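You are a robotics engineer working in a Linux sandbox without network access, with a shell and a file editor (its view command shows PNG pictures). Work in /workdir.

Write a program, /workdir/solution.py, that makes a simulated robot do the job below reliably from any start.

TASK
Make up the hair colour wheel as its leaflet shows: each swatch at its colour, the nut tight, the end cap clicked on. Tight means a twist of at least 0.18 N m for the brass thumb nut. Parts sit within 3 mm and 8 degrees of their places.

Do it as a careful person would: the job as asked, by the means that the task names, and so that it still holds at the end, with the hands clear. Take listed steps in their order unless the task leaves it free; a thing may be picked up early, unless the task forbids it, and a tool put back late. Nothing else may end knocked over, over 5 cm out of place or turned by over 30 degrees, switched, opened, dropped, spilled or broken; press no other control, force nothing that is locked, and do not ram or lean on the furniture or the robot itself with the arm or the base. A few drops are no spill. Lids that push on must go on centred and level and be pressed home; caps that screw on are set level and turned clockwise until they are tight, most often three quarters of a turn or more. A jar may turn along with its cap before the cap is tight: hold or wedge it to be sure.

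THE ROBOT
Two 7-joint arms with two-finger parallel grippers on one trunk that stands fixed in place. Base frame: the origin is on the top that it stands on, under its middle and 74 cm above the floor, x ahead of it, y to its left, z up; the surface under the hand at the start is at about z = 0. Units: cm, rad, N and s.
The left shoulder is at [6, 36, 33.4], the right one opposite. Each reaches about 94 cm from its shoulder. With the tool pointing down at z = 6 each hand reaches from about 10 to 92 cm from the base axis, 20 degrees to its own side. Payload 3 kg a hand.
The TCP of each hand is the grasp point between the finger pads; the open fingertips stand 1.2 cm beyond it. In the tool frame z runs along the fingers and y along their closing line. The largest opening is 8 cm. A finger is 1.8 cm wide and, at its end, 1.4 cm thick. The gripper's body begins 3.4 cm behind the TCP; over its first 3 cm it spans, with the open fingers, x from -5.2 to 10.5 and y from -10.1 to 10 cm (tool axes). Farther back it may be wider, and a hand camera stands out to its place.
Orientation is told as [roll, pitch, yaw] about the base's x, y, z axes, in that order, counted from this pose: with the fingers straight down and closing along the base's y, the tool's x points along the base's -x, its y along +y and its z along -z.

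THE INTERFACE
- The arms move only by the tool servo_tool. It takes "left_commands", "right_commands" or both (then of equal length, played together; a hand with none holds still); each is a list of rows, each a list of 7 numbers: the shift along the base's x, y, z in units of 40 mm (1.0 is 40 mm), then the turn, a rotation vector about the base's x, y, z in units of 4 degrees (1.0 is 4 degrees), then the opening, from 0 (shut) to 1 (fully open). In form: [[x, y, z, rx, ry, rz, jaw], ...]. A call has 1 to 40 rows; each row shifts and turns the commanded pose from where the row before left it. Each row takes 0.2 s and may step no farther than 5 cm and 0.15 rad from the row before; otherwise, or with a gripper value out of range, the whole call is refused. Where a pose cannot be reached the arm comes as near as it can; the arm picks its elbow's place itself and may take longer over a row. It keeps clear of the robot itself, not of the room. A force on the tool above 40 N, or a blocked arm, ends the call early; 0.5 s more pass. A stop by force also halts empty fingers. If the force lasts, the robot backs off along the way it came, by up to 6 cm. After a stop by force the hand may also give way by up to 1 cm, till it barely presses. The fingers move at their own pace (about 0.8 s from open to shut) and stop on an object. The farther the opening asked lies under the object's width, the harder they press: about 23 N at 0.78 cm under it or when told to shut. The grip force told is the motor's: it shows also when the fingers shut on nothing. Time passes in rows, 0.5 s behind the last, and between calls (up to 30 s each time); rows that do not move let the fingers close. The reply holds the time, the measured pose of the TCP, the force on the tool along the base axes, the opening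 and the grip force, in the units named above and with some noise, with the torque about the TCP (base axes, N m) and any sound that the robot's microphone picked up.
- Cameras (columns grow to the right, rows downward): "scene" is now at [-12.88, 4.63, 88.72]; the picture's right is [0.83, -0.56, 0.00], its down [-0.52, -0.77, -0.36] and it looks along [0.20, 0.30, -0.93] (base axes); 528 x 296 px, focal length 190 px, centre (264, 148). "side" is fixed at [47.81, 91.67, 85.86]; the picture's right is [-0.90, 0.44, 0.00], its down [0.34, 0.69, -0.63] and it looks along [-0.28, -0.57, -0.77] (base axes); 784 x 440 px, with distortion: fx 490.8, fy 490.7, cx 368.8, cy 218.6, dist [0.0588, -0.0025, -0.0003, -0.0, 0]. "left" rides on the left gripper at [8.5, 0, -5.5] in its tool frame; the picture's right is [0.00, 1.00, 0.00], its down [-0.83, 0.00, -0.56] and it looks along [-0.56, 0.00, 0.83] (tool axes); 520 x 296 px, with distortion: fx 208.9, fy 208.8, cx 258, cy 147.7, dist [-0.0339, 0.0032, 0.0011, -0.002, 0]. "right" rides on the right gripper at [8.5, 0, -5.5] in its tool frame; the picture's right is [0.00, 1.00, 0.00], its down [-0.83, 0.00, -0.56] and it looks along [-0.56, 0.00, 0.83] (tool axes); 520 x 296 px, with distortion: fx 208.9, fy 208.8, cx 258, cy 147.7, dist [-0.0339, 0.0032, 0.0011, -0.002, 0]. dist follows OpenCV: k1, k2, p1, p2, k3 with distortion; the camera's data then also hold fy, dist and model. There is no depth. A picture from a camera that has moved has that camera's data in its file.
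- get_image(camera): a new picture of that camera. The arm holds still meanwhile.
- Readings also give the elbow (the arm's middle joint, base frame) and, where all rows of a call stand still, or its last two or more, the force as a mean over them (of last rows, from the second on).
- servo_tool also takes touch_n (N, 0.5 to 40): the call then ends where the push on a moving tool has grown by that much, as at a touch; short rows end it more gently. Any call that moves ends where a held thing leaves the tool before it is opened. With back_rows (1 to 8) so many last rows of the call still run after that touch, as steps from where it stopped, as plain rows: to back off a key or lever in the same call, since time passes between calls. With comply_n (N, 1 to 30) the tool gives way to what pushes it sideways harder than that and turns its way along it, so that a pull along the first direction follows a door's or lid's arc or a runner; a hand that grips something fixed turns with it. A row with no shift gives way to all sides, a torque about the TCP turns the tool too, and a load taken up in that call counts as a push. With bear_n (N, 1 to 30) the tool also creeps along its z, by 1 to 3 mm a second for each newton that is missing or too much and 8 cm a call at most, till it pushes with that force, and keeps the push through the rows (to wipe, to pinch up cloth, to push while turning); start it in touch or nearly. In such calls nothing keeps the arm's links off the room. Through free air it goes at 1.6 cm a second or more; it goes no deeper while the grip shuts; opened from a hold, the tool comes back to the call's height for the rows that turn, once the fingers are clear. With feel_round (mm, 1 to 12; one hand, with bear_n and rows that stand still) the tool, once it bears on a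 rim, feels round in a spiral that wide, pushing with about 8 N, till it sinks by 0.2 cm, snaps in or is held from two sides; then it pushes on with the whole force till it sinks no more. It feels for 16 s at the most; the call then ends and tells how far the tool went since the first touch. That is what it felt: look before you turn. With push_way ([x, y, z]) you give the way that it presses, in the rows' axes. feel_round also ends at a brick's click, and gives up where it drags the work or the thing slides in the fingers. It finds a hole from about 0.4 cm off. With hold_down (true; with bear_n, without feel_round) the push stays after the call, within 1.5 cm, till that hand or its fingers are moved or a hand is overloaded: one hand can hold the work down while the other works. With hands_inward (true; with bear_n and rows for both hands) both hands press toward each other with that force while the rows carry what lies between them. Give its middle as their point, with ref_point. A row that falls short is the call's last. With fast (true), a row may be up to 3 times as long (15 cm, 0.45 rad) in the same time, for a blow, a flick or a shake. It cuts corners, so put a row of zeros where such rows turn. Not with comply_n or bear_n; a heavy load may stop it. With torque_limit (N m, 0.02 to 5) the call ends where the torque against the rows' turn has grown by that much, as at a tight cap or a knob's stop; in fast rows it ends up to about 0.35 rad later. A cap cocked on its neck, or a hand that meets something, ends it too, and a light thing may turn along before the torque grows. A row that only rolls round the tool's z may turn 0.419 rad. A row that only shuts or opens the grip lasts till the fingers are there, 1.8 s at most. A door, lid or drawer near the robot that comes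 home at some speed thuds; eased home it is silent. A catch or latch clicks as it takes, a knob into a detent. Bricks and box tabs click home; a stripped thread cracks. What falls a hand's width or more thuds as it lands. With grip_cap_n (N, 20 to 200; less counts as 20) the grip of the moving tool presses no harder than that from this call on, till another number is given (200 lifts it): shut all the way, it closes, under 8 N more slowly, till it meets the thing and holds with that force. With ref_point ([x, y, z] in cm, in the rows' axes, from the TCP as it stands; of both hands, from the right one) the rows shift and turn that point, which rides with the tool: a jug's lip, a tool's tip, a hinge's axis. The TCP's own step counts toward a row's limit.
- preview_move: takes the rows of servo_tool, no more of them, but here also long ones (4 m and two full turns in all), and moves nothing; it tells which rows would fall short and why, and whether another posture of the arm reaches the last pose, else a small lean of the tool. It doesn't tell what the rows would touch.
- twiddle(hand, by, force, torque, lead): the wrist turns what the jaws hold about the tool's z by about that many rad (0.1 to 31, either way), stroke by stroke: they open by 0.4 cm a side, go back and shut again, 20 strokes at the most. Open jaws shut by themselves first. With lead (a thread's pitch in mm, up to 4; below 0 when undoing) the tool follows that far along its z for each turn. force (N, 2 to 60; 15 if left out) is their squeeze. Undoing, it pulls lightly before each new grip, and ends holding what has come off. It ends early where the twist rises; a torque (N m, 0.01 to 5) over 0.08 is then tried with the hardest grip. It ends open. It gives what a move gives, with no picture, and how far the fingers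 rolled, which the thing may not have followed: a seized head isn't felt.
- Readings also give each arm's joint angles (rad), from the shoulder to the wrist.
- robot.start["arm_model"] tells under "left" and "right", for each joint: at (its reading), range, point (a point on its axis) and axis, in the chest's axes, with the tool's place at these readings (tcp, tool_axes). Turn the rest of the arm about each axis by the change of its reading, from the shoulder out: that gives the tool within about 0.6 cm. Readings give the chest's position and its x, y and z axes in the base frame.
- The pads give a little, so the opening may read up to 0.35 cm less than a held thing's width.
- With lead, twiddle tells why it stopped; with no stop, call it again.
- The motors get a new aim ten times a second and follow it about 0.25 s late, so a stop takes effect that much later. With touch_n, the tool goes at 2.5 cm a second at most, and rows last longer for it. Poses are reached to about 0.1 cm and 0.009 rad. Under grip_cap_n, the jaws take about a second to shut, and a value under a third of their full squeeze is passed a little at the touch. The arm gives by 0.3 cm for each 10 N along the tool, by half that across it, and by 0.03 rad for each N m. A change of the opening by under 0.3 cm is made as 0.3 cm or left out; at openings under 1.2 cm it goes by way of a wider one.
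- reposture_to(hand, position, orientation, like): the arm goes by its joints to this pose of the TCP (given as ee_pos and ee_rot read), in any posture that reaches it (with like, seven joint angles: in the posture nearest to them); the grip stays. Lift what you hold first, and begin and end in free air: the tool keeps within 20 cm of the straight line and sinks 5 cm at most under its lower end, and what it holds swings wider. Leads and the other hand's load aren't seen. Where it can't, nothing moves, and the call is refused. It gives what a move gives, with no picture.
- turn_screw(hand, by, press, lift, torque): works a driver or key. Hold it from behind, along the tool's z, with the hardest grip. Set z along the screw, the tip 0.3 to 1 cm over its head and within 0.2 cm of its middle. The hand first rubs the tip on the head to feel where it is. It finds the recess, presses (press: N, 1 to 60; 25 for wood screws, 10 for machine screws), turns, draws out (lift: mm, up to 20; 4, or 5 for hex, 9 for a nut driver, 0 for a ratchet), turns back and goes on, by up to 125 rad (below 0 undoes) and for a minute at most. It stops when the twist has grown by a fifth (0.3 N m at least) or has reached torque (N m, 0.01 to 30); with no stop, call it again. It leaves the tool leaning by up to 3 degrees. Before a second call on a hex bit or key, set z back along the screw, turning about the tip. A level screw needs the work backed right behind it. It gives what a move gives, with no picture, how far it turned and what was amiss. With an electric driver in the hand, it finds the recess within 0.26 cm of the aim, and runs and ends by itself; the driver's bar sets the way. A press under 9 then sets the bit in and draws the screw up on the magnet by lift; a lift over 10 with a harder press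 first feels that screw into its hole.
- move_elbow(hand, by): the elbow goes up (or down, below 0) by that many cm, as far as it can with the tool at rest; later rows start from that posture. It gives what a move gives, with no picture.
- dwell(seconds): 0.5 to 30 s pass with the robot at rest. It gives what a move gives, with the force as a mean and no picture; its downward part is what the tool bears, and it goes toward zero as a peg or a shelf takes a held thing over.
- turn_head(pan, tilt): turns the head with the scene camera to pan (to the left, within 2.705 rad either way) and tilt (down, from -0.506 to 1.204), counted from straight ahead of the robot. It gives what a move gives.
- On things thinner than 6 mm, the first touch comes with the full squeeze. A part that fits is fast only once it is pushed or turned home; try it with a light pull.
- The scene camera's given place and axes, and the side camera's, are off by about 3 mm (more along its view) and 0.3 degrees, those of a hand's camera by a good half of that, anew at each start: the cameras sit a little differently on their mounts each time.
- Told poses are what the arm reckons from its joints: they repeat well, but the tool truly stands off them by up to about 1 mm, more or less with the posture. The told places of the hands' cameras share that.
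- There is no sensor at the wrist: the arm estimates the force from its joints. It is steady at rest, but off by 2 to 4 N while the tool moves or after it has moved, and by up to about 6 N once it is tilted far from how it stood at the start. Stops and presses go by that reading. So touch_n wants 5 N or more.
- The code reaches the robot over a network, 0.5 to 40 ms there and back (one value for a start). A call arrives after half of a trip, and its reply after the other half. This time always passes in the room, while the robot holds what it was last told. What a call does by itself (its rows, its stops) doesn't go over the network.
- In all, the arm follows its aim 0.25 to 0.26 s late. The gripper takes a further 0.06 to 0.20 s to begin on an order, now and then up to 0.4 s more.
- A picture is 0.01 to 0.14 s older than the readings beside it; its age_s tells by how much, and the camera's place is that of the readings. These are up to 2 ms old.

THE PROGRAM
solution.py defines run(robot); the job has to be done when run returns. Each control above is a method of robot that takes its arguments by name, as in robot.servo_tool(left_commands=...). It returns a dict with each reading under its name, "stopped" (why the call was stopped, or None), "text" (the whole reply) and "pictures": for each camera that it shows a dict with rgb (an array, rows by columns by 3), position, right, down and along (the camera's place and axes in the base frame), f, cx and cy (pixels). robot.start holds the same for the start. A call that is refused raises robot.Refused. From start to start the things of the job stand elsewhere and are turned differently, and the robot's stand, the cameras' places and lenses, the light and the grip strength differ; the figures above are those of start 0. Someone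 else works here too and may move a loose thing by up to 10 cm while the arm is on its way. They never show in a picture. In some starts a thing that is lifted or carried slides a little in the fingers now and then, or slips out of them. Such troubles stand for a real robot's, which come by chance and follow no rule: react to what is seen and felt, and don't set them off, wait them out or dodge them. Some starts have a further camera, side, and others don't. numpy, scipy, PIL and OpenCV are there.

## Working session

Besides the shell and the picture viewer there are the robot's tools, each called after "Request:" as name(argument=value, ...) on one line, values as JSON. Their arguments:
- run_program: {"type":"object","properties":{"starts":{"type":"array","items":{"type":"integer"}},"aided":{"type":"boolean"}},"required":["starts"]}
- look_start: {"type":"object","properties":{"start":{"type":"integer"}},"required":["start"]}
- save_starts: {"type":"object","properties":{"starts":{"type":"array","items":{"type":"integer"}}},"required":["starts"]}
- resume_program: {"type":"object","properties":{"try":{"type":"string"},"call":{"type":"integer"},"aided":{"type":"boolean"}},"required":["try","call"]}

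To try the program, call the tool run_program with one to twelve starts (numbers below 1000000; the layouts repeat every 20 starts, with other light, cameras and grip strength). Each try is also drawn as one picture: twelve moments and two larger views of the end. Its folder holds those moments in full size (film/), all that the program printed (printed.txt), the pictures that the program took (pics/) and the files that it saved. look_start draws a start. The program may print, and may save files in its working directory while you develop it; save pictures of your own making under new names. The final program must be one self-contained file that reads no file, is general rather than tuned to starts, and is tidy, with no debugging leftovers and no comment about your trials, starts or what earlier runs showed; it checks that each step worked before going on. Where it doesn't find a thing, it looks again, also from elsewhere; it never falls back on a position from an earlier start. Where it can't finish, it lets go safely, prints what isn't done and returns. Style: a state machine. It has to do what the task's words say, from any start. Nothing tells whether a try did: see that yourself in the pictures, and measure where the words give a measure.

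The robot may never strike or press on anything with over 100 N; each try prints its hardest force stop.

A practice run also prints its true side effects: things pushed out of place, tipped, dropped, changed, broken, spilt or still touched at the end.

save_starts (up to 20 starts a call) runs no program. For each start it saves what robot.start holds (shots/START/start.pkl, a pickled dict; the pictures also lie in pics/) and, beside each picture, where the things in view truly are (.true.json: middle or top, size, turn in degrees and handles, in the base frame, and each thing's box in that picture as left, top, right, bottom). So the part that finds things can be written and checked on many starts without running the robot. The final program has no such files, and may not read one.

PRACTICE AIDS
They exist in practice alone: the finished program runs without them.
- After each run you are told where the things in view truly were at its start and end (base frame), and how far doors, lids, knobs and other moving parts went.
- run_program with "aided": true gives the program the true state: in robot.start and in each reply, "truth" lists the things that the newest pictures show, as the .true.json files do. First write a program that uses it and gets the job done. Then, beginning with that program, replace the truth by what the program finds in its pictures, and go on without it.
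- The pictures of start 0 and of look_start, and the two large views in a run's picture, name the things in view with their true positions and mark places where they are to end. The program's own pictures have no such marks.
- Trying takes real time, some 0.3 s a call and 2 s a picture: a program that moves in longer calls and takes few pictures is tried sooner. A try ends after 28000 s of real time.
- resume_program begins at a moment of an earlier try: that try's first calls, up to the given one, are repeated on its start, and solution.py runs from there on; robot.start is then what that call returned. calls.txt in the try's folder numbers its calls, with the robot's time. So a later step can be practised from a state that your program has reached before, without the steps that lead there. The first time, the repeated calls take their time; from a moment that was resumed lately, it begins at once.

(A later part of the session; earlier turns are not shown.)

```bash
cd /workdir; cat src/60_job.py | sed -n 1,420p
```

```text
# --------------------------------------------------------------------------------------
# The job, as a state machine: each state is a method that returns the next state
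# --------------------------------------------------------------------------------------

# Places of a hand's camera from which the table is looked over; the later ones only if need be.
VIEWS = [(27, 70, 40), (34, 37, 41), (28, 3, 40), (34, -31, 41), (27, -60, 40)]
MORE_VIEWS = [(x, y, 32) for x in (14, 38) for y in (14, -14, 58, -58, 80)] + [(36, 36, 32), (36, -36, 32)]
VIEW_LEAN = np.radians(28)
SAFE_HEIGHT = 36.0
TOUCH = 7.0                         # N
THREAD_PITCH, THREAD_LENGTH, NUT_TORQUE = 1.25, 7.5, 0.3    # mm, mm, N m
POCKET_FLOOR, POCKET_WALL = 0.26, 0.75     # the most that a head stands too high on these
CRAMPED = 3.0                       # the planner's cost above which the wheel is given more room
SETBACKS_PER_PART, ROUNDS = 14, 150     # the most before the job is given up


class Job:
    def __init__(self, robot):
        self.room, self.scene = Room(), Scene()
        self.arms = Arms(robot, self.room)
        self.eyes = Eyes(self.arms, self.room, self.scene)
        self.planner = Planner(self.room, self.scene)
        self.hand = "left"
        self.part = self.plan = None
        self.taken = None           # how the part lay when the hand last went for it
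        self.offset = None          # of the held part from where the grasp was meant, in tool axes
        self.origin = None          # of the wheel, as long as it has not been slid
        self.least_room = 0.0       # with less room for the fingers, the part is first dragged clear
        self.turns = 0.0            # that the fingers have given the nut
        self.setbacks = self.rounds = 0

    def run(self):
        state = self.start
        while state is not None and self.setbacks < SETBACKS_PER_PART + 4:
            try:
                state = state()
            except Exception as setback:    # an unforeseen fault is dealt with like any other setback
                print(f"{self.part.name if self.part else 'start'}: {setback}")
                self.setbacks = max(self.setbacks + 1, SETBACKS_PER_PART * isinstance(setback, Impasse))
                state = self.recover
        self.finish()

    # ---- helpers ----

    def take_turn(self, hand):
        self.arms.park(other(hand))
        self.hand = hand

    def look_with(self, options):
        """Brings an open hand to the best of some poses (hand, place, axes, cost); tells whether it got to one."""
        options = [(cost + self.planner.cost(hand, [(place, axes)] * 2) + 1.0 * (hand != self.hand), hand, place, axes)
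                   for hand, place, axes, cost in options]
        for cost, hand, place, axes in sorted(options, key=lambda option: option[0])[:3]:
            if np.isfinite(cost):
                self.take_turn(hand)
                if self.arms.try_to_go(hand, [(place, axes)] * 2):
                    if self.offset is None and self.arms.jaw[hand] < 8:
                        self.arms.set_jaw(hand, 8.0)
                    return True
        return False

    def look_from(self, camera_place, hands=HANDS):
        """Brings a hand's camera to look down from a place; tells whether one could get there."""
        return self.look_with((hand, camera_place - axes @ CAMERA_MOUNT, axes, 2 * abs(np.cos(yaw)))
                              for hand in hands for yaw in np.radians([90, -90, 180, 0])
                              for axes in [tool_axes(yaw, VIEW_LEAN)])

    def look_over_wheel(self, hands=HANDS):
        if not any(self.look_from(self.scene.wheel.place + height * UP, hands) for height in (25, 30, 36)):
            raise Setback("no camera gets over the wheel")

    def look_round(self, pose):
        """Pictures of the part from three sides, as far as a hand gets there."""
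        middle = pose.carry([SHAPES[self.part, 0].middle / 2, 0, 0])
        distance = max(14.0 if self.part == DISC else 7.8, (POST_TOP + 2.2 - middle[2]) * pose.on_wheel)
        stands = [(tool_axes(yaw, lean), lean) for yaw in ALL_YAWS for lean in ([0] if pose.on_wheel else [0, 0.7])]
        pictures = []
        for _ in range(3):
            if self.look_with((hand, middle - distance * axes[:, 2], axes,
                               8 * lean + sum(6 * max(axes[:, 1] @ seen.axes[:, 1] + 0.2, 0) for seen in pictures))
                              for hand in HANDS for axes, lean in stands):
                pictures.append(self.eyes.look(self.hand))
        return pictures

    def check_hold(self):
        """A part that is only to be moved may be held anyhow."""
        gap, width = self.arms.gap(self.hand), self.plan.grasp.width(self.part)
        if not (0.5 if self.plan.grasp.deep else width - 0.5) < gap < width + 0.5:
            raise Setback(f"it is not in the fingers, which stand {gap} cm apart")

    def check_reach(self, *path):
        if not self.arms.can_slide(self.hand, path):
            self.room.dead_ends += [(self.hand, *pose) for pose in path]
            raise Setback("the arm cannot get there in this posture")

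    def aim(self, path):
        """A path of the tool, corrected for how the part sits in the fingers."""
        return path if self.offset is None else [(place + axes @ self.offset, axes) for place, axes in path]

    def seat_path(self):
        home = self.part.home(self.scene.wheel)
        pose = home if self.part.is_swatch else Pose(home.place, self.plan.spin)
        return self.aim(self.plan.grasp.wheel_path(self.part, pose))

    def lower(self, place, axes, stride=0.2):
        """Lowers the tool to a place or till it touches; tells how far it stayed above."""
        self.arms.slide(self.hand, place, axes, stride, touch_n=TOUCH)
        return self.arms.place(self.hand)[2] - place[2]

    def sink(self, height, axes, stride=0.2):
        """Like lower, straight down from where the tool is."""
        return self.lower(np.append(self.arms.place(self.hand)[:2], height), axes, stride)

    def land(self, place, axes):
        """Sets the held part on the table, slowly for the last of the way; tells whether it got right down."""
        return self.lower(place + 0.9 * UP, axes, 0.4) < 0.2 and self.lower(place - 0.1 * UP, axes, 0.12) < 0.6

    def back_off(self):
        """Raises the tool off the table, and above the post if it is over the wheel; slantwise if need be."""
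        place, axes = self.arms.place(self.hand), self.arms.axes(self.hand)
        if self.scene.wheel and np.linalg.norm((place - self.scene.wheel.place)[:2]) < WHEEL_RADIUS:
            place = place + max(POST_TOP + 2.8 - place[2], 0) * UP
        elif place[2] < 4.5:
            place = place + 1.5 * UP - 2.5 * axes[:, 2]
        goals = [place] + [place + length * heading(way) for length in (2, 5) for way in ALL_YAWS[::3]]
        self.arms.move(self.hand, next((goal for goal in goals if self.arms.can_slide(self.hand, [(goal, None)])), place))

    def let_go(self, retreat, play=0.9):
        self.arms.set_jaw(self.hand, self.arms.gap(self.hand) + play)
        self.offset = None
        self.arms.move(self.hand, *retreat)

    # ---- states ----

    def start(self):
        for hand in HANDS:
            rise = SAFE_HEIGHT - self.arms.place(hand)[2]
            if rise > 0:
                self.arms.slide(hand, self.arms.place(hand) + rise * UP)
        return self.survey

    def survey(self):
        for views in (VIEWS, MORE_VIEWS):
            for view in views:
                if self.look_from(view):
                    self.eyes.glance(self.hand)
            if self.eyes.find_layout():
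                self.eyes.take_stock()
                self.look_over_wheel()
                self.eyes.before = self.eyes.overview(self.hand)
                self.origin = self.scene.wheel.place
                return self.choose
        raise Impasse("the wheel and its leaflet are nowhere to be seen")

    def choose(self):
        self.part = next((part for part in PARTS if part not in self.scene.fitted), None)
        self.rounds += 1
        if self.part is None or self.setbacks >= SETBACKS_PER_PART or self.rounds > ROUNDS:
            return None
        if self.part == NUT and self.turns:
            return self.return_to_nut
        if self.part not in self.scene.loose:
            return self.search
        due = [self.part] if self.scene.fitted else PARTS
        if self.origin is not None and self.planner.worst_fitting(due, self.scene.wheel) > CRAMPED:
            return self.make_room
        self.plan = self.planner.plan(self.part, self.hand, self.least_room)
        if self.plan is None:
            self.eyes.forget(self.part)
            raise Setback("neither arm reaches it")
        return self.approach

    def make_room(self):
        """Slides the wheel by its post a little way off the pedestal that cramps the hands."""
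        spot = self.planner.roomier_spot(self.origin)
        if spot is not None:
            hand, axes = self.planner.post_grip()
            self.take_turn(hand)
            self.arms.set_jaw(hand, 3.0)
            self.arms.go(hand, post_path(self.scene.wheel.place, axes))
            if not self.eyes.locate_wheel(hand):
                raise Setback("the wheel is not where it was")
            if self.lower(*post_path(self.scene.wheel.place, axes)[1], 0.4) > 0.35:
                raise Setback("the fingers met something beside the post")
            self.arms.set_jaw(hand, 0.0)
            hover, hold = post_path(spot, axes)
            self.arms.slide(hand, *hold, stride=0.3)
            self.let_go(hover, 2.0)
            self.eyes.locate_wheel(hand)
        self.origin = None
        return self.choose

    def search(self):
        """Looks where the hand and the part were and on the wheel, then everywhere else, and last in its place."""
        home = self.part.home(self.scene.wheel)
        places = [self.arms.place(self.hand)] + ([self.taken.place] if self.taken else [])
        self.look_over_wheel([self.eyes.before.hand])
        overview = self.eyes.overview(self.hand)
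        if self.part.is_swatch and sits_at([overview.picture], self.part, self.part.home(overview.wheel)):
            return self.check
        self.eyes.fresh = [overview.picture]
        for x, y, _ in places:
            if self.look_from((np.clip(x, 16, 38), y, 32)):
                self.eyes.glance(self.hand)
        self.eyes.take_stock(self.part)
        if self.part not in self.scene.loose:
            self.eyes.find_on_wheel(overview, self.part)
        for view in MORE_VIEWS + VIEWS:
            if self.part not in self.scene.loose and abs(view[1] - home.place[1]) < WORK_SPAN and self.look_from(view):
                self.eyes.glance(self.hand)
                self.eyes.take_stock(self.part)
        if self.part not in self.scene.loose:
            self.setbacks += 3
            self.scene.loose[self.part] = home
        return self.examine

    def examine(self):
        """Makes out how a part lies that may have tipped over, or have fallen into its place on the post."""
        pictures = self.look_round(self.scene.loose[self.part])
        if pictures:
            pose = self.eyes.examine(pictures, self.part)
            if self.part in (SLEEVE, DISC) and np.linalg.norm(pose.place - self.part.home(self.scene.wheel).place) < 0.4:
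                return self.check
        return self.choose

    def approach(self):
        grasp, self.taken = self.plan.grasp, self.scene.loose[self.part]
        self.take_turn(grasp.hand)
        self.arms.set_jaw(self.hand, grasp.opening(self.part, self.taken))
        self.arms.go(self.hand, grasp.table_path(self.part, self.taken))
        if not self.eyes.locate(self.hand, self.part).is_near(self.taken):
            raise Setback("it has moved")
        return self.drag if grasp.drags else self.grasp

    def drag(self):
        """Presses on the part and draws it along; on the wheel at one height, so as to let it fall off the rim."""
        grasp, stage = self.plan.grasp, self.plan.stage
        (above, _), (place, axes) = grasp.table_path(self.part, self.scene.loose[self.part])
        (hover, _), (end, end_axes) = grasp.table_path(self.part, stage)
        if self.taken.on_wheel:
            hover, end = hover + PLATE_TOP * UP, np.append(end[:2], place[2])
        self.check_reach((place, axes), (end, end_axes), (hover, end_axes))
        self.lower((above + 3 * place) / 4, axes, 0.4)
        height = self.lower(place - 0.4 * UP, axes, 0.1) - 0.4
        if self.taken.on_wheel:
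            self.arms.slide(self.hand, end + (height - 0.2) * UP, end_axes, 0.3, touch_n=20)
            self.back_off()
        else:
            self.arms.slide(self.hand, end + height * UP, end_axes, 0.25, bear_n=6, push_way=(-UP).tolist())
            self.arms.move(self.hand, hover, end_axes)
        self.scene.loose[self.part] = stage
        self.setbacks += 1
        self.least_room = -np.inf
        if self.taken.on_wheel or self.taken.roll:
            return self.examine
        self.eyes.locate(self.hand, self.part)
        return self.choose

    def grasp(self):
        """On the wheel the fingers may well end on a pocket's wall, and still reach the part."""
        hover, (place, axes) = self.plan.grasp.table_path(self.part, self.scene.loose[self.part])
        self.check_reach((place, axes))
        way = (hover[0] - place) / (hover[0][2] - place[2])
        height = self.lower(place + 1.6 * way, axes, 0.5) + 1.6
        if height < 1.95:
            height = self.lower(place, axes, 0.12 if self.taken.on_wheel else 0.25)
        del self.scene.loose[self.part]
        if height > (1.1 if self.taken.on_wheel else 0.35):
            self.room.dead_ends.append((self.hand, place, axes))
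            self.least_room = 1.0
            raise Setback("the fingers met something on their way down")
        self.arms.set_jaw(self.hand, 0.0)
        self.check_hold()
        self.offset = self.arms.axes(self.hand).T @ (self.arms.place(self.hand) - place) * [1, 0, 1]
        self.arms.move(self.hand, *hover)
        self.check_hold()
        if self.plan.stage is None:
            return self.carry
        return self.somersault if self.part.is_swatch and (self.taken.roll, self.plan.stage.roll) == (2, 0) \
            else self.set_down

    def set_down(self):
        grasp = self.plan.release or self.plan.grasp
        hover, hold = self.aim(grasp.table_path(self.part, self.plan.stage, skewed=False))
        self.arms.go(self.hand, [hover, hold])
        self.check_hold()
        self.check_reach(hold)
        landed = self.land(*hold)
        self.let_go(hover)
        self.scene.loose[self.part] = self.plan.stage
        return self.choose if landed and not self.setbacks else self.examine

    def somersault(self):
        """Stands a swatch that lay on its back on its hair, and lays it over; it turns between the fingers."""
        hover, (place, axes) = self.plan.release.table_path(self.part, self.plan.stage)
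        onward = -6.0 * heading(self.plan.stage.yaw)
        self.arms.move(self.hand, self.arms.place(self.hand) + 3 * UP)
        self.arms.go(self.hand, [(place - onward + 6.5 * UP, axes), (place, axes)])
        self.check_hold()
        height = self.lower(place - onward + 4 * UP, axes, 0.1) + 4
        for angle in np.radians(np.arange(10, 91, 10)):
            self.lower(place - (1 - np.sin(angle)) * onward + height * np.cos(angle) * UP, axes, 0.3)
        self.let_go(hover)
        self.scene.loose[self.part] = self.plan.stage
        return self.examine

    def carry(self):
        planned = self.scene.wheel
        self.arms.go(self.hand, self.seat_path())
        self.check_hold()
        home, (hover, (place, _)) = self.part.home(planned), self.seat_path()
        if not self.eyes.locate_wheel(self.hand, self.part, Pose(home.place + hover[0] - place, home.yaw)):
            self.look_over_wheel([self.hand])
            if not self.eyes.locate_wheel(self.hand):
                raise Setback("the wheel is not where it was")
            return self.carry
        if not self.scene.wheel.is_near(planned):
            return self.carry
        earlier, wheel = self.eyes.before.wheel, self.scene.wheel
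        if not self.part.is_swatch and np.linalg.norm(earlier.place - wheel.place) < 0.4:
            self.scene.wheel = Pose((earlier.place + wheel.place) / 2, wheel.yaw)   # little of it shows from here
        self.check_reach(self.seat_path()[-1])
        self.arms.sounds = ""
        return self.insert if self.part.is_swatch else self.put_on_post

    def insert(self):
        """Lands the head on the pocket's low outer wall, then slides it inward till it drops in."""
        hover, (place, axes) = self.seat_path()
        outward, aside = rot_z(self.part.home(self.scene.wheel).yaw).T[:2]
        for shift in (0.0, 0.25, -0.25):
            start = place + 0.3 * outward + shift * aside
            self.lower(start + 1.0 * UP, axes, 0.5)
            height = landing = self.lower(start - 0.15 * UP, axes, 0.1) - 0.15
            if landing > POCKET_FLOOR:
                self.arms.slide(self.hand, start - 0.48 * outward + landing * UP, axes, 0.07, touch_n=10)
                height = self.sink(place[2] - 0.15, axes, 0.1) - 0.15
            self.check_hold()
            if height < POCKET_FLOOR:
                self.let_go(hover, 0.65)
                return self.check
            if height > POCKET_WALL:
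                raise Setback("it has slid in the fingers")
            self.arms.slide(self.hand, self.arms.place(self.hand) + 0.5 * UP)
        raise Setback("it does not go into its pocket")

    def put_on_post(self):
        """Lowers it over the post; where it catches, a push lets the chamfers guide it, or else it feels round."""
        hover, (place, axes) = self.seat_path()
        self.lower(hover[0] - 0.4 * UP, axes)
        for attempt in range(5):
            height = self.sink(place[2], axes)
            self.check_hold()
            if height < {NUT: 1.3, CAP: 0.6}.get(self.part, 2.0):
                break
            self.arms.feel(self.hand, bear_n=8, **({"feel_round": 3} if attempt % 2 else {}))
        else:
            raise Setback("it does not go down the post")
        if self.part == NUT and height < 0.25:
            raise Setback("it slides over the thread")
        if self.part == NUT:
            return self.tighten
        if self.part == CAP:
            return self.press
        self.let_go(hover)
        return self.check

    def tighten(self):
        """Turns the nut down by two turns, or till the twist is reached."""
        self.offset = None
        reply = self.arms.call("twiddle", hand=self.hand, by=4 * np.pi, force=15, torque=NUT_TORQUE, lead=THREAD_PITCH)
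        self.arms.jaw[self.hand] = self.arms.gap(self.hand)
        self.turns += max(float(re.search(r"fingers rolled: (\S+)|$", reply["text"])[1] or 0) / (2 * np.pi), 0.1)
        if "rose to the torque asked for" in reply["text"]:
            self.back_off()
            self.look_over_wheel()
            self.eyes.before = self.eyes.overview(self.hand)
            return self.tick_off
        if self.turns > 4 * THREAD_LENGTH / THREAD_PITCH:
            raise Impasse("it does not come tight")
        if self.arms.gap(self.hand) < NUT.width + 0.5 or "limit" in (reply["stopped"] or ""):
            self.room.dead_ends.append((self.hand, *self.seat_path()[-1]))
            raise Setback("the fingers lost their hold on it")
        return self.follow_nut

    def follow_nut(self):
        still_to_go = max(THREAD_LENGTH - THREAD_PITCH * self.turns, 0) / 10
        if self.sink(self.seat_path()[-1][0][2] + still_to_go, None) > 0.8:
            raise Setback("the fingers met something on their way down")
        return self.tighten

    def return_to_nut(self):
        """Brings open fingers back over a nut that is on its thread, and so must not be lifted."""
        self.look_over_wheel()
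        self.eyes.overview(self.hand)
        _, grasps, spin = self.planner.fittings(NUT, self.scene.wheel, needed=True)[0]
        self.plan = Plan(grasps[0], spin)
        self.take_turn(grasps[0].hand)
        self.arms.set_jaw(self.hand, NUT.width + 1.5)
        self.arms.go(self.hand, self.seat_path())
        return self.follow_nut

    def press(self):
        hover, (place, _) = self.seat_path()
        for force in (15, 23, 30):
            self.arms.feel(self.hand, bear_n=force)
            if "snap" in self.arms.sounds:
                self.let_go(hover)
                return self.tick_off
        if self.arms.place(self.hand)[2] > place[2] + 0.35:
            raise Setback("it does not go onto the post's end")
        self.let_go(hover)
        raise Impasse("it does not click on")

    def check(self):
        """Looks at the part in its place; with the last swatch at all of them, before the disc hides them."""
        self.look_over_wheel()
        overview = self.eyes.overview(self.hand)
        pictures = [] if self.part.is_swatch else self.look_round(self.part.home(overview.wheel))
```

```bash
cd /workdir; sed -n 420,474p src/60_job.py; cat src/00_head.py; cat src/20_kit.py; cat src/30_plan.py
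```

```text
        pictures = [] if self.part.is_swatch else self.look_round(self.part.home(overview.wheel))
        last = self.part.is_swatch and len(self.scene.fitted) == len(SWATCHES)
        astray = [part for part in (SWATCHES if last else [self.part])
                  if not sits_at(pictures or [overview.picture], part, part.home(overview.wheel))]
        self.scene.fitted = [part for part in self.scene.fitted if part not in astray]
        if not astray:
            self.eyes.before = overview
        if self.part in astray:
            self.scene.loose.pop(self.part, None)
            raise Setback("it does not sit in its place")
        return self.tick_off

    def tick_off(self):
        self.scene.fitted.append(self.part)
        self.scene.loose.pop(self.part, None)
        self.setbacks, self.least_room, self.taken = 0, 0.0, None
        return self.choose

    def recover(self):
        """Backs off; a part that is still in the fingers goes down on the table, to be taken anew."""
        if self.part is None:
            return self.survey if self.setbacks < SETBACKS_PER_PART else None
        holding = self.offset is not None and self.arms.gap(self.hand) > 0.3
        if not holding:
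            self.offset = None
            if self.arms.jaw[self.hand] < 1:
                self.arms.set_jaw(self.hand, self.arms.gap(self.hand) + 1)
        self.back_off()
        if not holding:
            return self.choose
        fittings = self.planner.fittings(self.part, self.scene.wheel)
        stage = self.planner.staging(self.part, self.taken.roll, self.plan.grasp, fittings, self.scene.wheel.place)
        if stage is None:
            raise Setback("there is no free spot for it")
        self.plan = Plan(self.plan.grasp, stage=stage)
        return self.set_down

    def put_down(self):
        """Lets go of a part where it is, as low as it goes."""
        if self.offset is not None:
            self.sink(FINGER_REACH + 0.5, None, 0.3)
            self.let_go([self.arms.place(self.hand) + 6 * UP])

    def finish(self):
        for step in (self.put_down, *(lambda hand=hand: self.arms.park(hand) for hand in HANDS)):
            try:
                step()
            except Setback as setback:
                print(setback)
        missing = [part.name for part in PARTS if part not in self.scene.fitted]
        print(f"Not done: {', '.join(missing)}" if missing else "Done: the wheel is made up.")


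def run(robot):
    Job(robot).run()
"""Makes up the hair colour wheel as its leaflet shows."""

import re
from typing import NamedTuple

import cv2
import numpy as np
from scipy import ndimage
from scipy.spatial.distance import cdist
from scipy.spatial.transform import Rotation



# --------------------------------------------------------------------------------------
# The kit (cm)
# --------------------------------------------------------------------------------------

COLOURS = ("black", "brown", "red", "orange", "gold", "white", "grey", "blue", "green", "purple")
POCKET_STEP = -2 * np.pi / len(COLOURS)     # the pockets follow each other clockwise
WHEEL_RADIUS, POCKET_RADIUS = 12.8, 5.54
PLATE_TOP, POCKET_TOP, POST_TOP = 1.6, 2.3, 7.2
SWATCH_LENGTH, SWATCH_MIDDLE = 6.8, 2.2     # the middle is counted from that of its head
# A swatch's pitch and the height of its head's middle: upright, on a side, on its back, on the other side.
SWATCH_RESTS = ((0, 0.8), (-0.09, 0.83), (0.28, 1.1), (-0.09, 0.83))


class Pose(NamedTuple):
    """Where a thing stands: the middle of its foot (a swatch: of its head's) and its heading."""
    place: np.ndarray
    yaw: float = 0.0
    roll: float = 0     # by how many quarter turns about its heading it has tipped over

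    def carry(self, points):
        return self.place + np.asarray(points, float) @ rot_z(self.yaw).T

    @property
    def on_wheel(self):
        return self.place[2] > 0.5

    def is_near(self, pose):
        return (np.linalg.norm(self.place - pose.place) < 1.5 and abs(wrap(self.yaw - pose.yaw)) < 0.25
                and self.roll == pose.roll)


class Part(NamedTuple):
    name: str
    width: float        # where the fingers take it
    height: float
    radius: float       # of its footprint
    grip_foot: float    # how far the fingertips stay above its foot
    seat: float         # the height of its foot once it is fitted

    @property
    def is_swatch(self):
        return self.name in COLOURS

    @property
    def rolls(self):
        """The ways in which it can lie; the cap also rests on its chamfer."""
        return {"disc": (0,), "sleeve": (0, 1), "nut": (0, 1, 2), "cap": (0, 1, 1.5, 2)}.get(self.name, (0, 1, 2, 3))

    def is_round(self, roll):
        """Whether it is the same at every heading."""
        return not self.is_swatch and roll % 2 == 0

    def tipped(self, points, roll):
        """Where some points of it come to be when it tips over and rests on the table."""
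        pitch, height = SWATCH_RESTS[roll] if self.is_swatch else (0, self.radius if roll % 2 else self.height / 2)
        return (points - self.height / 2 * UP) @ (rot_y(pitch) @ rot_x(roll * np.pi / 2)).T + height * UP

    def top(self, roll):
        return 2 * self.tipped(self.height / 2 * UP, roll)[2]

    def footprint(self, pose):
        """Upright cylinders (x, y, top, radius) that cover it."""
        if self.is_swatch:
            cylinders = [(-0.5, 0, 1.6, 0.8), (0.5, 0, 1.6, 0.8), (1.8, 0, 1.3, 0.8), (3.2, 0, 1.1, 1.1), (4.5, 0, 0.7, 1.3)]
        elif self == DISC:
            cylinders = [(0, 0, self.height, self.width / 2), (0, 0, 0.4, self.radius)]
        else:
            cylinders = [(0, 0, self.top(pose.roll), self.radius)]
        cylinders = np.array(cylinders)
        return np.column_stack([pose.carry(cylinders[:, :3]), cylinders[:, 3]])

    def home(self, wheel):
        if not self.is_swatch:
            return Pose(wheel.place + self.seat * UP)
        yaw = wheel.yaw + POCKET_STEP * COLOURS.index(self.name)
        return Pose(wheel.place + POCKET_RADIUS * heading(yaw) + self.seat * UP, yaw)


SLEEVE = Part("sleeve", 2.2, 1.6, 1.1, 0.5, 1.6)
SWATCHES = tuple(Part(colour, 1.5, 1.6, 1.3, 0.6, 1.6) for colour in COLOURS)
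DISC = Part("disc", 3.4, 1.6, 5.0, 0.6, 3.2)
NUT = Part("nut", 2.75, 1.4, 1.4, 0.5, 4.8)
CAP = Part("cap", 1.7, 1.7, 0.85, 0.3, 6.3)
PARTS = (SLEEVE, *SWATCHES, DISC, NUT, CAP)     # in the leaflet's order


class Scene:
    """Where the wheel and the parts were last seen."""

    def __init__(self):
        self.wheel = None
        self.loose = {}
        self.fitted = []

    def clutter(self, without):
        """Upright cylinders that cover the wheel and all parts but one."""
        poses = {part: part.home(self.wheel) for part in self.fitted} | self.loose
        wheel = [(*self.wheel.place[:2], PLATE_TOP, WHEEL_RADIUS), (*self.wheel.place[:2], POST_TOP, 0.4)]
        return np.vstack([wheel] + [part.footprint(pose) for part, pose in poses.items() if part != without])


# --------------------------------------------------------------------------------------
# Choosing grasps
# --------------------------------------------------------------------------------------

FINGER_REACH, FINGER_WIDTH, FINGER_THICKNESS, PALM = 1.2, 1.8, 1.4, 3.4
FINGER_POINTS = np.array([(x * FINGER_WIDTH, y * FINGER_THICKNESS, z) for x in (-0.5, 0, 0.5) for y in (0, 0.5, 1)
                          for z in (-1.0, 0.0, FINGER_REACH)])      # counted from the middle of the pad
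FINGER_PLAY = 0.15      # with less room than this the fingers may land on something
WHEEL_SHIFT = 3.3
ALL_YAWS = np.radians(np.arange(0, 360, 20))
# Headings and leans of the tool at which the hand clears the post as it sets a swatch in.
POCKET_HOLDS = np.radians([(180, 0), (180, -10), (180, -18), (0, 0), (0, 10), (0, 20), (0, 30),
                           (0, -10), (0, -18)])
# Between these leans the hand's body just clears the table; a tipped part is turned up by that much.
LEAN_RANGE, LEAN_RANGE_COST = np.radians([-30, 51]), 10.0
# The hand's body as boxes (lower and upper corners, in tool axes) that the post must stay out of.
HAND_BOXES = np.array([[(-1.9, -10, -20), (1.9, 10, -1)], [(-5.2, -2.5, -20), (10.6, 2.5, -4.5)]])


def from_pedestal(place):
    """How far a place is from the nearer pedestal's axis, and in which direction."""
    x, y = place[0] - SHOULDER[0], place[1] - np.copysign(SHOULDER[1], place[1])
    return np.hypot(x, y), np.arctan2(y, x)


def post_path(wheel_place, axes):
    return [(wheel_place + height * UP, axes) for height in (POST_TOP + 1.6, POST_TOP - 1.0)]


class Grasp(NamedTuple):
    hand: str
    turn: float         # the tool's heading, counted from the held part's
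    lean: float = 0.0
    skew: float = 0.0   # by how much the closing fingers turn a swatch
    deep: bool = False  # too low on the part to fit it; good for moving it on the table
    drags: bool = False  # the shut fingers only press on its top

    def is_lengthwise(self, part):
        return part.is_swatch and not self.drags and abs(np.sin(self.turn)) > 0.5

    def width(self, part):
        return SWATCH_LENGTH if self.is_lengthwise(part) else part.width

    def tool(self, part, pose):
        """The tool's place and axes when the held part stands at a pose."""
        ahead = 0.4 if part.is_swatch and not self.deep else 0.0
        core = (SWATCH_MIDDLE, 0, 0.45) if self.is_lengthwise(part) else (ahead, 0, 0.95 if part == NUT else 0.8)
        x, y, z = part.tipped(np.array(core), pose.roll)
        if self.drags:
            foot = part.top(pose.roll)
        elif self.deep and part.is_swatch and pose.on_wheel:    # so as not to seize a pocket's walls
            foot = max(POCKET_TOP + 0.15 - pose.place[2], 0.28)
        elif self.deep and part != DISC:
            foot = max(z - 0.7, 0.28)
        else:
            foot = part.grip_foot
        height = foot + FINGER_REACH * np.cos(self.lean) + FINGER_WIDTH / 2 * abs(np.sin(self.lean))
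        shy = (0.7 * (part.is_swatch or not pose.roll) if self.drags else 0.9) * np.sin(self.lean) * heading(self.turn)
        return pose.carry([x, y, height] + shy), tool_axes(pose.yaw + self.turn, self.lean)

    def table_path(self, part, pose, skewed=True):
        """Hover and hold for taking a part off the table or, not skewed, for setting it down."""
        place, axes = self.tool(part, pose._replace(yaw=pose.yaw + self.skew * skewed))
        rise = 1.5 * UP - (3.5 if self.drags else 2.5) * axes[:, 2] if self.deep else -6.0 * axes[:, 2]
        return [(place + (6.0 * UP if pose.on_wheel else rise), axes), (place, axes)]

    def wheel_path(self, part, pose):
        """Hover and hold for fitting a part."""
        place, axes = self.tool(part, pose)
        drop = max(POST_TOP + 0.3 - PALM - place[2], 0) if part == SLEEVE else 0.0
        return [(place + max(POST_TOP + 0.8 - part.seat, 2.5) * UP, axes), (place + drop * UP, axes)]

    def opening(self, part, pose):
        if self.drags:
            return 0.0
        span = FINGER_WIDTH / np.cos(self.lean)
        play = 0.8 if pose.on_wheel else 1.2
        return min(self.width(part) / np.cos(self.skew) + span * abs(np.tan(self.skew)) + play, 8.0)


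class Plan(NamedTuple):
    grasp: Grasp
    spin: float = 0.0       # the heading at which a round part goes on the post
    stage: Pose = None      # if given, the part is only moved to this spot, to be taken anew
    release: Grasp = None   # how the hand stands there, if it turns the part up on the way


def rightings(part, pose):
    """The plans that bring a tipped part a step nearer to upright, on the spot where it lies."""
    if part.is_swatch and pose.roll == 2:       # head over heels
        stages = [(Pose(pose.carry([2 * SWATCH_MIDDLE, 0, 0]), pose.yaw + np.pi), 0, np.pi)]
    else:                                       # a quarter turn about its heading
        way = 1 if pose.roll == 3 else -1
        stages = [(Pose(pose.place, pose.yaw + turn, int(pose.roll + way) % 4), turn - way * np.pi / 2, -way * np.pi / 2)
                  for turn in (ALL_YAWS[::2] if part.is_round(pose.roll) else [0])]
    return [Plan(Grasp(hand, first + side, leans[0], deep=True), stage=stage,
                 release=Grasp(hand, last + side, leans[1], deep=True))
            for stage, first, last in stages for hand in HANDS
            for side, leans in ((0, LEAN_RANGE), (np.pi, LEAN_RANGE[::-1]))]


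class Planner:
    """Finds a grasp that fits a part, or else one that brings it to a better spot."""

    def __init__(self, room, scene):
        self.room, self.scene = room, scene

    def cost(self, hand, path):
        """How cramped and strained the arm is along a path; infinite if it cannot follow it."""
        q, slack = self.room.stances(hand, path, PARKED)
        return strain(q, slack).min() if len(q) else np.inf

    def hand_room(self, part, pose, grasp):
        """The least gap between the open hand, on the last of its way down, and the other things."""
        (hover, _), (place, axes) = grasp.table_path(part, pose)
        fingers = np.vstack([FINGER_POINTS + [0, grasp.opening(part, pose) / 2, 0]] * 2)
        fingers[len(FINGER_POINTS):] *= MIRROR
        points = place + np.vstack([fingers, HULL]) @ axes.T
        post = (self.scene.wheel.place + np.linspace(4, POST_TOP, 4)[:, None, None] * UP - place) @ axes
        if (np.maximum(HAND_BOXES[:, 0] - post, post - HAND_BOXES[:, 1]).max(2).min() < 0.5
                or (cdist(points[:len(fingers)], FIXED[:, :3]) - FIXED[:, 3]).min() < (-0.7 if grasp.drags else 0.3)):
            return -np.inf
        points = np.vstack([points + share * (hover - place) for share in (0, 0.15, 0.3)])
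        clutter = self.scene.clutter(part)
        beside = cdist(points[:, :2], clutter[:, :2]) - clutter[:, 3]
        return np.maximum(beside, 2 * (points[:, 2:] - clutter[:, 2])).min()

    def part_room(self, part, pose):
        """The least gap between a part and the things that stand higher than its foot."""
        body, clutter = part.footprint(pose), self.scene.clutter(part)
        clutter = clutter[clutter[:, 2] > pose.place[2] + 0.4]
        return min((cdist(body[:, :2], clutter[:, :2]) - clutter[:, 3] - body[:, 3:]).min(),
                   (self.room.leaflet_gap(body[:, :3] * [1, 1, 0]) - body[:, 3]).min())

    def pick_cost(self, part, pose, grasp):
        room = self.hand_room(part, pose, grasp)
        if room < -0.7:
            return np.inf
        return (self.cost(grasp.hand, grasp.table_path(part, pose)) + 2 * abs(grasp.lean) + 3 * grasp.skew ** 2
                + 8 * max(0.5 - room, 0) * (not pose.on_wheel) + 30 * max(FINGER_PLAY - room, 0))

    def fittings(self, part, wheel, needed=False):
        """The ways of holding a part in which it can be fitted: (cost, grasps, spin)."""
        home = part.home(wheel)
        found = []
        for hand in HANDS:
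            if part.is_swatch:
                for turn, lean in POCKET_HOLDS:
                    grasp = Grasp(hand, turn, lean)
                    found.append((self.cost(hand, grasp.wheel_path(part, home)), [grasp], 0.0))
            else:
                cost, yaw = min((self.cost(hand, Grasp(hand, yaw).wheel_path(part, home)), yaw)
                                for yaw in ALL_YAWS)
                found.append((cost, [Grasp(hand, turn) for turn in ALL_YAWS], yaw))
        found = sorted((entry for entry in found if np.isfinite(entry[0])), key=lambda entry: entry[0])
        if needed and not found:
            raise Setback("neither arm reaches its place on the wheel")
        return found

    def worst_fitting(self, parts, wheel):
        """The cost of the most cramped one of some parts' fittings."""
        return max(min((cost for cost, _, _ in self.fittings(part, wheel)), default=np.inf) for part in parts)

    def roomier_spot(self, origin):
        """A spot for the wheel, near its first one, at which the arms have more room; or None."""
        wheel = self.scene.wheel
        _, outward = from_pedestal(origin)
        parts = np.vstack([part.footprint(pose) for part, pose in self.scene.loose.items()])
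        best = (self.worst_fitting(self.scene.loose, wheel) - 0.5, None)
        for way in np.radians([0, -25, 25, -50, 50]):
            spot = origin + WHEEL_SHIFT * heading(outward + way)
            room = min((np.linalg.norm(parts[:, :2] - spot[:2], axis=1) - parts[:, 3]).min(),
                       self.room.leaflet_gap(spot) / np.cos(LEAFLET_LEAN))
            if room > WHEEL_RADIUS + 0.5:
                cost = self.worst_fitting(self.scene.loose, Pose(spot, wheel.yaw))
                best = min(best, (cost, spot), key=lambda option: option[0])
        return best[1]

    def post_grip(self):
        """The hand and the tool's axes with which to take the wheel by its post."""
        place = self.scene.wheel.place
        options = [(self.cost(hand, post_path(place, tool_axes(yaw))), hand, yaw)
                   for hand in HANDS for yaw in ALL_YAWS]
        _, hand, yaw = min(options)
        return hand, tool_axes(yaw)

    def direct(self, part, pose, fittings, busy_hand):
        """The best way to fit a part, or to turn it up, from where it lies: (cost, plan)."""
        if pose.on_wheel:
            options = []
        elif pose.roll:
            options = [(self.pick_cost(part, pose, plan.grasp) + self.pick_cost(part, plan.stage, plan.release)
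                        - LEAN_RANGE_COST, plan) for plan in rightings(part, pose)]
        else:
            options = [(cost + self.pick_cost(part, pose, grasp) + 0.7 * (grasp.hand != busy_hand),
                        Plan(grasp, yaw - grasp.turn)) for cost, grasps, yaw in fittings for grasp in grasps]
        return min(options, key=lambda option: option[0], default=(np.inf, None))

    def fetching_grasps(self, part, pose):
        leans = np.radians([0, 15, 25, 35, 45, 51, -15, -23, -30])
        turns = ALL_YAWS if part.is_round(pose.roll) else np.arange(0, 4, 1 + part.is_swatch) * np.pi / 2
        skews = np.radians([0] if part.is_round(pose.roll) else [0, -20, 20, -38, 38])
        grasps = [Grasp(hand, turn, lean, skew, True)
                  for hand in HANDS for turn in turns for lean in leans for skew in skews]
        options = [(self.pick_cost(part, pose, grasp), grasp) for grasp in grasps]
        return sorted(option for option in options if np.isfinite(option[0]))

    def free_spots(self, part, near):
        """Spots on the table with room for a part at any heading and for the fingers round it."""
        wheel = self.scene.wheel.place
        spots = np.array([(x, y, 0.0) for x in np.arange(20, wheel[0] + 21, 3.0)
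                          for y in wheel[1] + np.arange(-48, 49, 3.0)])
        clutter = self.scene.clutter(part)
        room = (cdist(spots[:, :2], clutter[:, :2]) - clutter[:, 3]).min(1)
        room = np.minimum(room, self.room.leaflet_gap(spots) - 2)
        pedestals = from_pedestal(spots.T)[0]
        cost = np.linalg.norm(spots - near, axis=1) + 3 * np.maximum(30 - pedestals, 0)
        usable = room > (6.0 if part.is_swatch or part == DISC else 4.5)
        return spots[usable][np.argsort(cost[usable])]

    def staging(self, part, roll, grasp, fittings, near):
        """A spot at which a held part can be set down and then be taken for its next step."""
        best = (np.inf, None)
        for tried, spot in enumerate(self.free_spots(part, near)[:90:3]):
            onward = None
            for yaw in ALL_YAWS[::2]:
                pose = Pose(spot, yaw, roll)
                cost = self.cost(grasp.hand, grasp.table_path(part, pose, skewed=False))
                if cost < best[0]:
                    if onward is None or not part.is_round(roll):
                        onward = min(self.direct(part, pose, fittings[:3], grasp.hand)[0], 50)
                    best = min(best, (cost + onward, pose), key=lambda option: option[0])
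            if best[0] < (fittings[0][0] if fittings else 50) + 3 + 0.5 * tried:
                break
        return best[1]

    def dragging(self, part, pose):
        """A drag that brings a part out from beside a pedestal, the wheel or other parts; or None."""
        def freedom(stage):
            radius, direction = from_pedestal(stage.place)
            aside = min(radius - 13 + 2 * abs(np.cos(stage.yaw - direction)), 7)
            return aside + 1.5 * min(self.part_room(part, stage), 2.5)

        def between(stage):
            return [Pose(pose.place + share * (stage.place - pose.place) * [1, 1, 0],
                         pose.yaw + share * (stage.yaw - pose.yaw), pose.roll) for share in np.linspace(0.2, 1, 5)]

        stages = [Pose((pose.place + length * heading(way)) * [1, 1, 0], pose.yaw + np.radians(turn), pose.roll)
                  for length in (2.5, 4, 5.5, 8, 11) for way in ALL_YAWS
                  for turn in ((0,) if pose.on_wheel or pose.roll else (-25, 0, 25))]
        stages = [(0.4 * np.linalg.norm(stage.place - pose.place) - freedom(stage)
                   + 8 * max(0.5 - min(self.part_room(part, step) for step in between(stage)), 0), stage)
                  for stage in stages if self.part_room(part, stage) > 0]
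        grasps = [Grasp(hand, yaw - pose.yaw, lean, 0.0, True, True) for hand in HANDS
                  for yaw in np.radians(np.arange(0, 360, 10)) for lean in np.radians([10, 25, 40, 46, 52, 57])]
        options = [(np.inf, None)]
        for cost, grasp in sorted((self.pick_cost(part, pose, grasp), grasp) for grasp in grasps)[:4]:
            for toll, stage in sorted(stages, key=lambda option: option[0])[:40] if np.isfinite(cost) else ():
                room = min(self.hand_room(part, step, grasp) for step in between(stage))
                if room > -0.7:
                    reach = self.cost(grasp.hand, [grasp.tool(part, step) for step in (pose, between(stage)[-1])])
                    options.append((cost + toll + reach + 8 * max(0.3 - room, 0), Plan(grasp, stage=stage)))
        return min(options, key=lambda option: option[0])[1]

    def taking(self, part, pose, busy_hand):
        """The best plan that begins with a grasp, or None."""
        fittings = self.fittings(part, self.scene.wheel, needed=True)
        may_drag = part.is_swatch and from_pedestal(pose.place)[0] < 15 and not pose.on_wheel
        cost, plan = self.direct(part, pose, fittings, busy_hand)
        if cost < fittings[0][0] + 5:
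            return plan
        for fetch_cost, grasp in self.fetching_grasps(part, pose)[:3]:
            if cost < fittings[0][0] + fetch_cost + 2.5 or fetch_cost > 7 and may_drag:
                break
            stage = self.staging(part, pose.roll, grasp, fittings, (pose.place + self.scene.wheel.place) / 2)
            if stage is not None:
                return Plan(grasp, stage=stage)
        return plan if np.isfinite(cost) else None

    def plan(self, part, busy_hand, least_room):
        """Takes a part if that leaves the fingers enough room, else drags it clear; None if neither will do."""
        pose = self.scene.loose[part]
        plan = self.taking(part, pose, busy_hand)
        if plan is None or self.hand_room(part, pose, plan.grasp) < least_room:
            return self.dragging(part, pose) or plan
        return plan
```

```bash
cd /workdir; cat src/50_eyes.py; cat dev/log.py
```

```text
# --------------------------------------------------------------------------------------
# Keeping the scene up to date
# --------------------------------------------------------------------------------------

TABLE_X = (-9.0, 66.0)
# The most doubt of a sighting: of a part whose place is known, of a missing one, and of one on the wheel.
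SURE, LIKELY, POSSIBLE = 0.45, 0.65, 0.85
SHOWN, SHOWN_ALL_ROUND = 0.2, 0.27      # the least fitness of a part that is there, in one picture and in several


class Overview(NamedTuple):
    """A picture from above the wheel, the hand that took it and where the wheel stood."""
    picture: Picture
    hand: str
    wheel: Pose


class Eyes:
    def __init__(self, arms, room, scene):
        self.arms, self.room, self.scene = arms, room, scene
        self.mount_errors = {hand: [] for hand in HANDS}
        self.fresh = []         # pictures not yet taken stock of
        self.blanks = []        # (part, place) where a closer look did not show it
        self.before = None      # the overview from when all was last well with the wheel
        for hand in HANDS:
            self.develop(hand, arms.reading["pictures"][hand])

    def develop(self, hand, data):
        picture = Picture(data, self.arms.place(hand), self.arms.axes(hand), self.arms.gap(hand))
        if self.arms.jaw[hand] > 2 and len(self.mount_errors[hand]) < 9:
            self.mount_errors[hand].append(picture.mount_error())
        picture.origin = picture.origin + picture.axes @ np.median(self.mount_errors[hand], 0)
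        picture.hide_fingers()
        return picture

    def look(self, hand):
        return self.develop(hand, self.arms.robot.get_image(camera=hand)["pictures"][hand])

    def glance(self, hand):
        self.fresh.append(self.look(hand))

    def note_wheel(self, found, least_fit):
        fit, pose = found
        if fit > least_fit:
            self.scene.wheel, self.room.post = pose, pose.place
        return fit > least_fit

    def find_layout(self):
        """Finds the wheel and its leaflet in the fresh pictures; tells whether they are there."""
        wheels = [find_wheel(picture, np.array([28, picture.origin[1]]), (26, 30)) for picture in self.fresh]
        if not self.note_wheel(max(wheels, key=lambda found: found[0], default=(0, None)), 0.45):
            return False
        fit, leaflet = find_leaflet(self.fresh, self.scene.wheel)
        self.room.leaflet = leaflet if fit > 0.4 else None
        return fit > 0.4

    def track_wheel(self, picture, least_fit):
        """Takes the wheel to be about where it stood, unless it shows better elsewhere; tells whether it was seen."""
        near, far = (find_wheel(picture, self.scene.wheel.place, reach) for reach in (2, 14))
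        return self.note_wheel(far if far[0] > near[0] + 0.1 else near, least_fit)

    def locate_wheel(self, hand, part=None, pose=None):
        """Measures the wheel anew, past a part that is held at a pose; tells whether it was seen."""
        picture = self.look(hand)
        if part and part.is_swatch and has_slid(picture, part, pose):
            raise Setback("it has slid in the fingers")
        for corners in SHAPES[part, 0].solids if part else ():
            picture.hide(pose.carry(1.2 * corners - 0.2 * UP))
        return self.track_wheel(picture, 0.25)

    def overview(self, hand):
        picture = self.look(hand)
        self.track_wheel(picture, 0.4)
        return Overview(picture, hand, self.scene.wheel)

    def doubt(self, sighting):
        """A sighting is more doubtful where it has failed before, and where another part is known to lie."""
        failures = sum(part == sighting.part and np.linalg.norm(place - sighting.pose.place) < 2
                       for part, place in self.blanks)
        taken = sighting.part not in self.scene.loose and any(
            sighting.overlaps(part, pose) for part, pose in self.scene.loose.items())
        return sighting.doubt + 0.15 * failures + 0.4 * taken

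    def forget(self, part):
        self.blanks.append((part, self.scene.loose.pop(part).place))

    def find_on_wheel(self, overview, part):
        """Notes a part that an overview shows on the wheel, where there was nothing before."""
        chart = Chart.of_change(overview.picture, overview.wheel, self.before.picture, self.before.wheel)
        best = min((sighting for sighting in chart.sightings([part], part)
                    if np.linalg.norm(sighting.pose.place - overview.wheel.place) < WHEEL_RADIUS + 2),
                   key=self.doubt, default=None)
        if best and self.doubt(best) < POSSIBLE:
            self.scene.loose[part] = best.pose

    def sightings(self, picture, middle, reach, sought=None):
        """Loose parts on the table round a place."""
        wheel = self.scene.wheel.place
        wanted = [part for part in PARTS if part not in self.scene.fitted]
        return [sighting for sighting in Chart.of_table(picture, middle, reach).sightings(wanted, sought)
                for place in [sighting.pose.place]
                if np.linalg.norm(place - wheel) > WHEEL_RADIUS and abs(place - wheel)[1] < WORK_SPAN
                and TABLE_X[0] < place[0] < TABLE_X[1] and from_pedestal(place)[0] > 7
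                and self.room.leaflet_gap(place) > 0.3]

    def sort_out(self, sightings):
        """Gives each part its best sighting, the surest first, and each thing to one part only."""
        chosen = {}
        for sighting in sorted(sightings, key=self.doubt):
            if sighting.part not in chosen and not any(sighting.overlaps(part, rival.pose)
                                                       for part, rival in chosen.items()):
                chosen[sighting.part] = sighting
        for part, best in chosen.items():
            known, pictures = self.scene.loose.get(part), [best.picture]
            if self.doubt(best) > (SURE if known else LIKELY) or known and (known.roll or known.on_wheel):
                continue
            poses = [sighting.pose for sighting in sightings if sighting.part == part
                     and sighting.picture is best.picture and sighting.overlaps(part, best.pose)]
            self.scene.loose[part] = max((refine(pictures, part, pose) for pose in poses + [known] if pose),
                                         key=lambda pose: fitness(pictures, part, pose))
            for rival, pose in list(self.scene.loose.items()):
                if rival not in chosen and self.doubt(best) < SURE and pose.is_near(best.pose):
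                    self.forget(rival)      # the thing that was taken for it is this part

    def take_stock(self, sought=None):
        """Notes the loose parts that the fresh pictures show; a sought one may have tipped over."""
        self.sort_out([sighting for picture in self.fresh
                       for sighting in self.sightings(picture, picture.origin, picture.origin[2], sought)])
        self.fresh = []

    def confirm(self, pictures, part, pose):
        """Notes a part at a pose if some close pictures show it there, else as missing."""
        if fitness(pictures, part, pose) < (SHOWN_ALL_ROUND if len(pictures) > 1 else SHOWN):
            self.forget(part)
            raise Setback("it is not where it seemed to be")
        self.scene.loose[part] = pose
        return pose

    def locate(self, hand, part):
        """Measures a loose part, and its neighbours, from close by."""
        picture = self.look(hand)
        self.sort_out(self.sightings(picture, self.scene.loose[part].place, 11))
        if part not in self.scene.loose:
            raise Setback("another part lies there")
        return self.confirm([picture], part, refine([picture], part, self.scene.loose[part]))

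    def examine(self, pictures, part):
        """Makes out from some close pictures how a part lies."""
        near = self.scene.loose[part]
        beyond_rim = cdist(part.footprint(near)[:, :2], [self.scene.wheel.place[:2]]) - WHEEL_RADIUS
        levels = [0.0] if beyond_rim.max() > -2 else []
        if beyond_rim.min() < 1.5:
            levels += list(np.arange(PLATE_TOP - 0.3, (part.seat if beyond_rim.min() < -7 else 1.6) + 1.5, 1.4))
        pose = make_out(pictures, part, near, levels)
        return self.confirm(pictures, part, pose if pose.on_wheel else pose._replace(place=pose.place * [1, 1, 0]))

import pickle, time, builtins
import threading, os, faulthandler
faulthandler.dump_traceback_later(2400, exit=True)
_LOG=open('log.txt','w',buffering=1)
def print(*a,**k):
    builtins.print(*a,**k,file=_LOG)
    if a and not str(a[0]).startswith(' '): builtins.print(*a,**k)
class Spy:
    """dev only: logs calls and saves pictures"""
    def __init__(s,r): s._r=r; s.start=r.start; s.Refused=r.Refused; s.n=0; s.last=r.start; s.tag=''
    def __getattr__(s,name):
        def f(**kw):
            s.n+=1
            try: r=getattr(s._r,name)(**kw)
            except s.Refused as e: print(f'  #{s.n} {name} REFUSED {e}',{k:np.round(v,2).tolist() for k,v in kw.items() if k in('position','orientation','like')}); raise
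            h=kw.get('hand') or ('left' if 'left_commands' in kw else 'right')
            if name=='get_image':
                pickle.dump((r['pictures'][kw['camera']],{k:v for k,v in s.last.items() if k not in('pictures','arm_model')}|{'truth':r.get('truth'),'tag':s.tag,'hand':kw['camera']}),open(f'p{s.n:04d}.pkl','wb')); print(f'  #{s.n} pic {kw["camera"]} {s.tag}')
            elif name=='preview_move':
                if 'short' in r['text']: print(f'  #{s.n} preview',r['text'])
            else:
                s.last=r
                ex=[l for l in r['text'].split('\n') if not l.startswith(('left_','right_','t:','chest','head','left joints','right joints','stops so far'))]
                o={k:(round(v,2) if isinstance(v,float) else v) for k,v in kw.items() if not k.endswith('commands') and k not in('hand','position','orientation','like')}
                dq=f" dq {np.abs(np.array(r[h+'_joint angles'])-kw['like']).max():.2f}" if 'like' in kw else ''
                print(f"  #{s.n} t{r['t']} {name[:5]} {h[0]} {o or ''} p{r[h+'_ee_pos']} r{r[h+'_ee_rot']} F{r[h+'_force']} T{r[h+'_ft_torque']} g{r[h+'_finger_gap']} q{np.round(r[h+'_joint angles'],1).tolist()}{dq} {' | '.join(ex)}".replace(', ',','))
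            return r
        return f
import traceback as _tb, sys as _sys
_p=print
def print(*a,**k):
    e=_sys.exc_info()[1]
    if e is not None and not isinstance(e,Setback) and 'REFUSED' not in str(a[:1]): _p('!! FAULT',_tb.format_exc()[-900:])
    _p(*a,**k)
```

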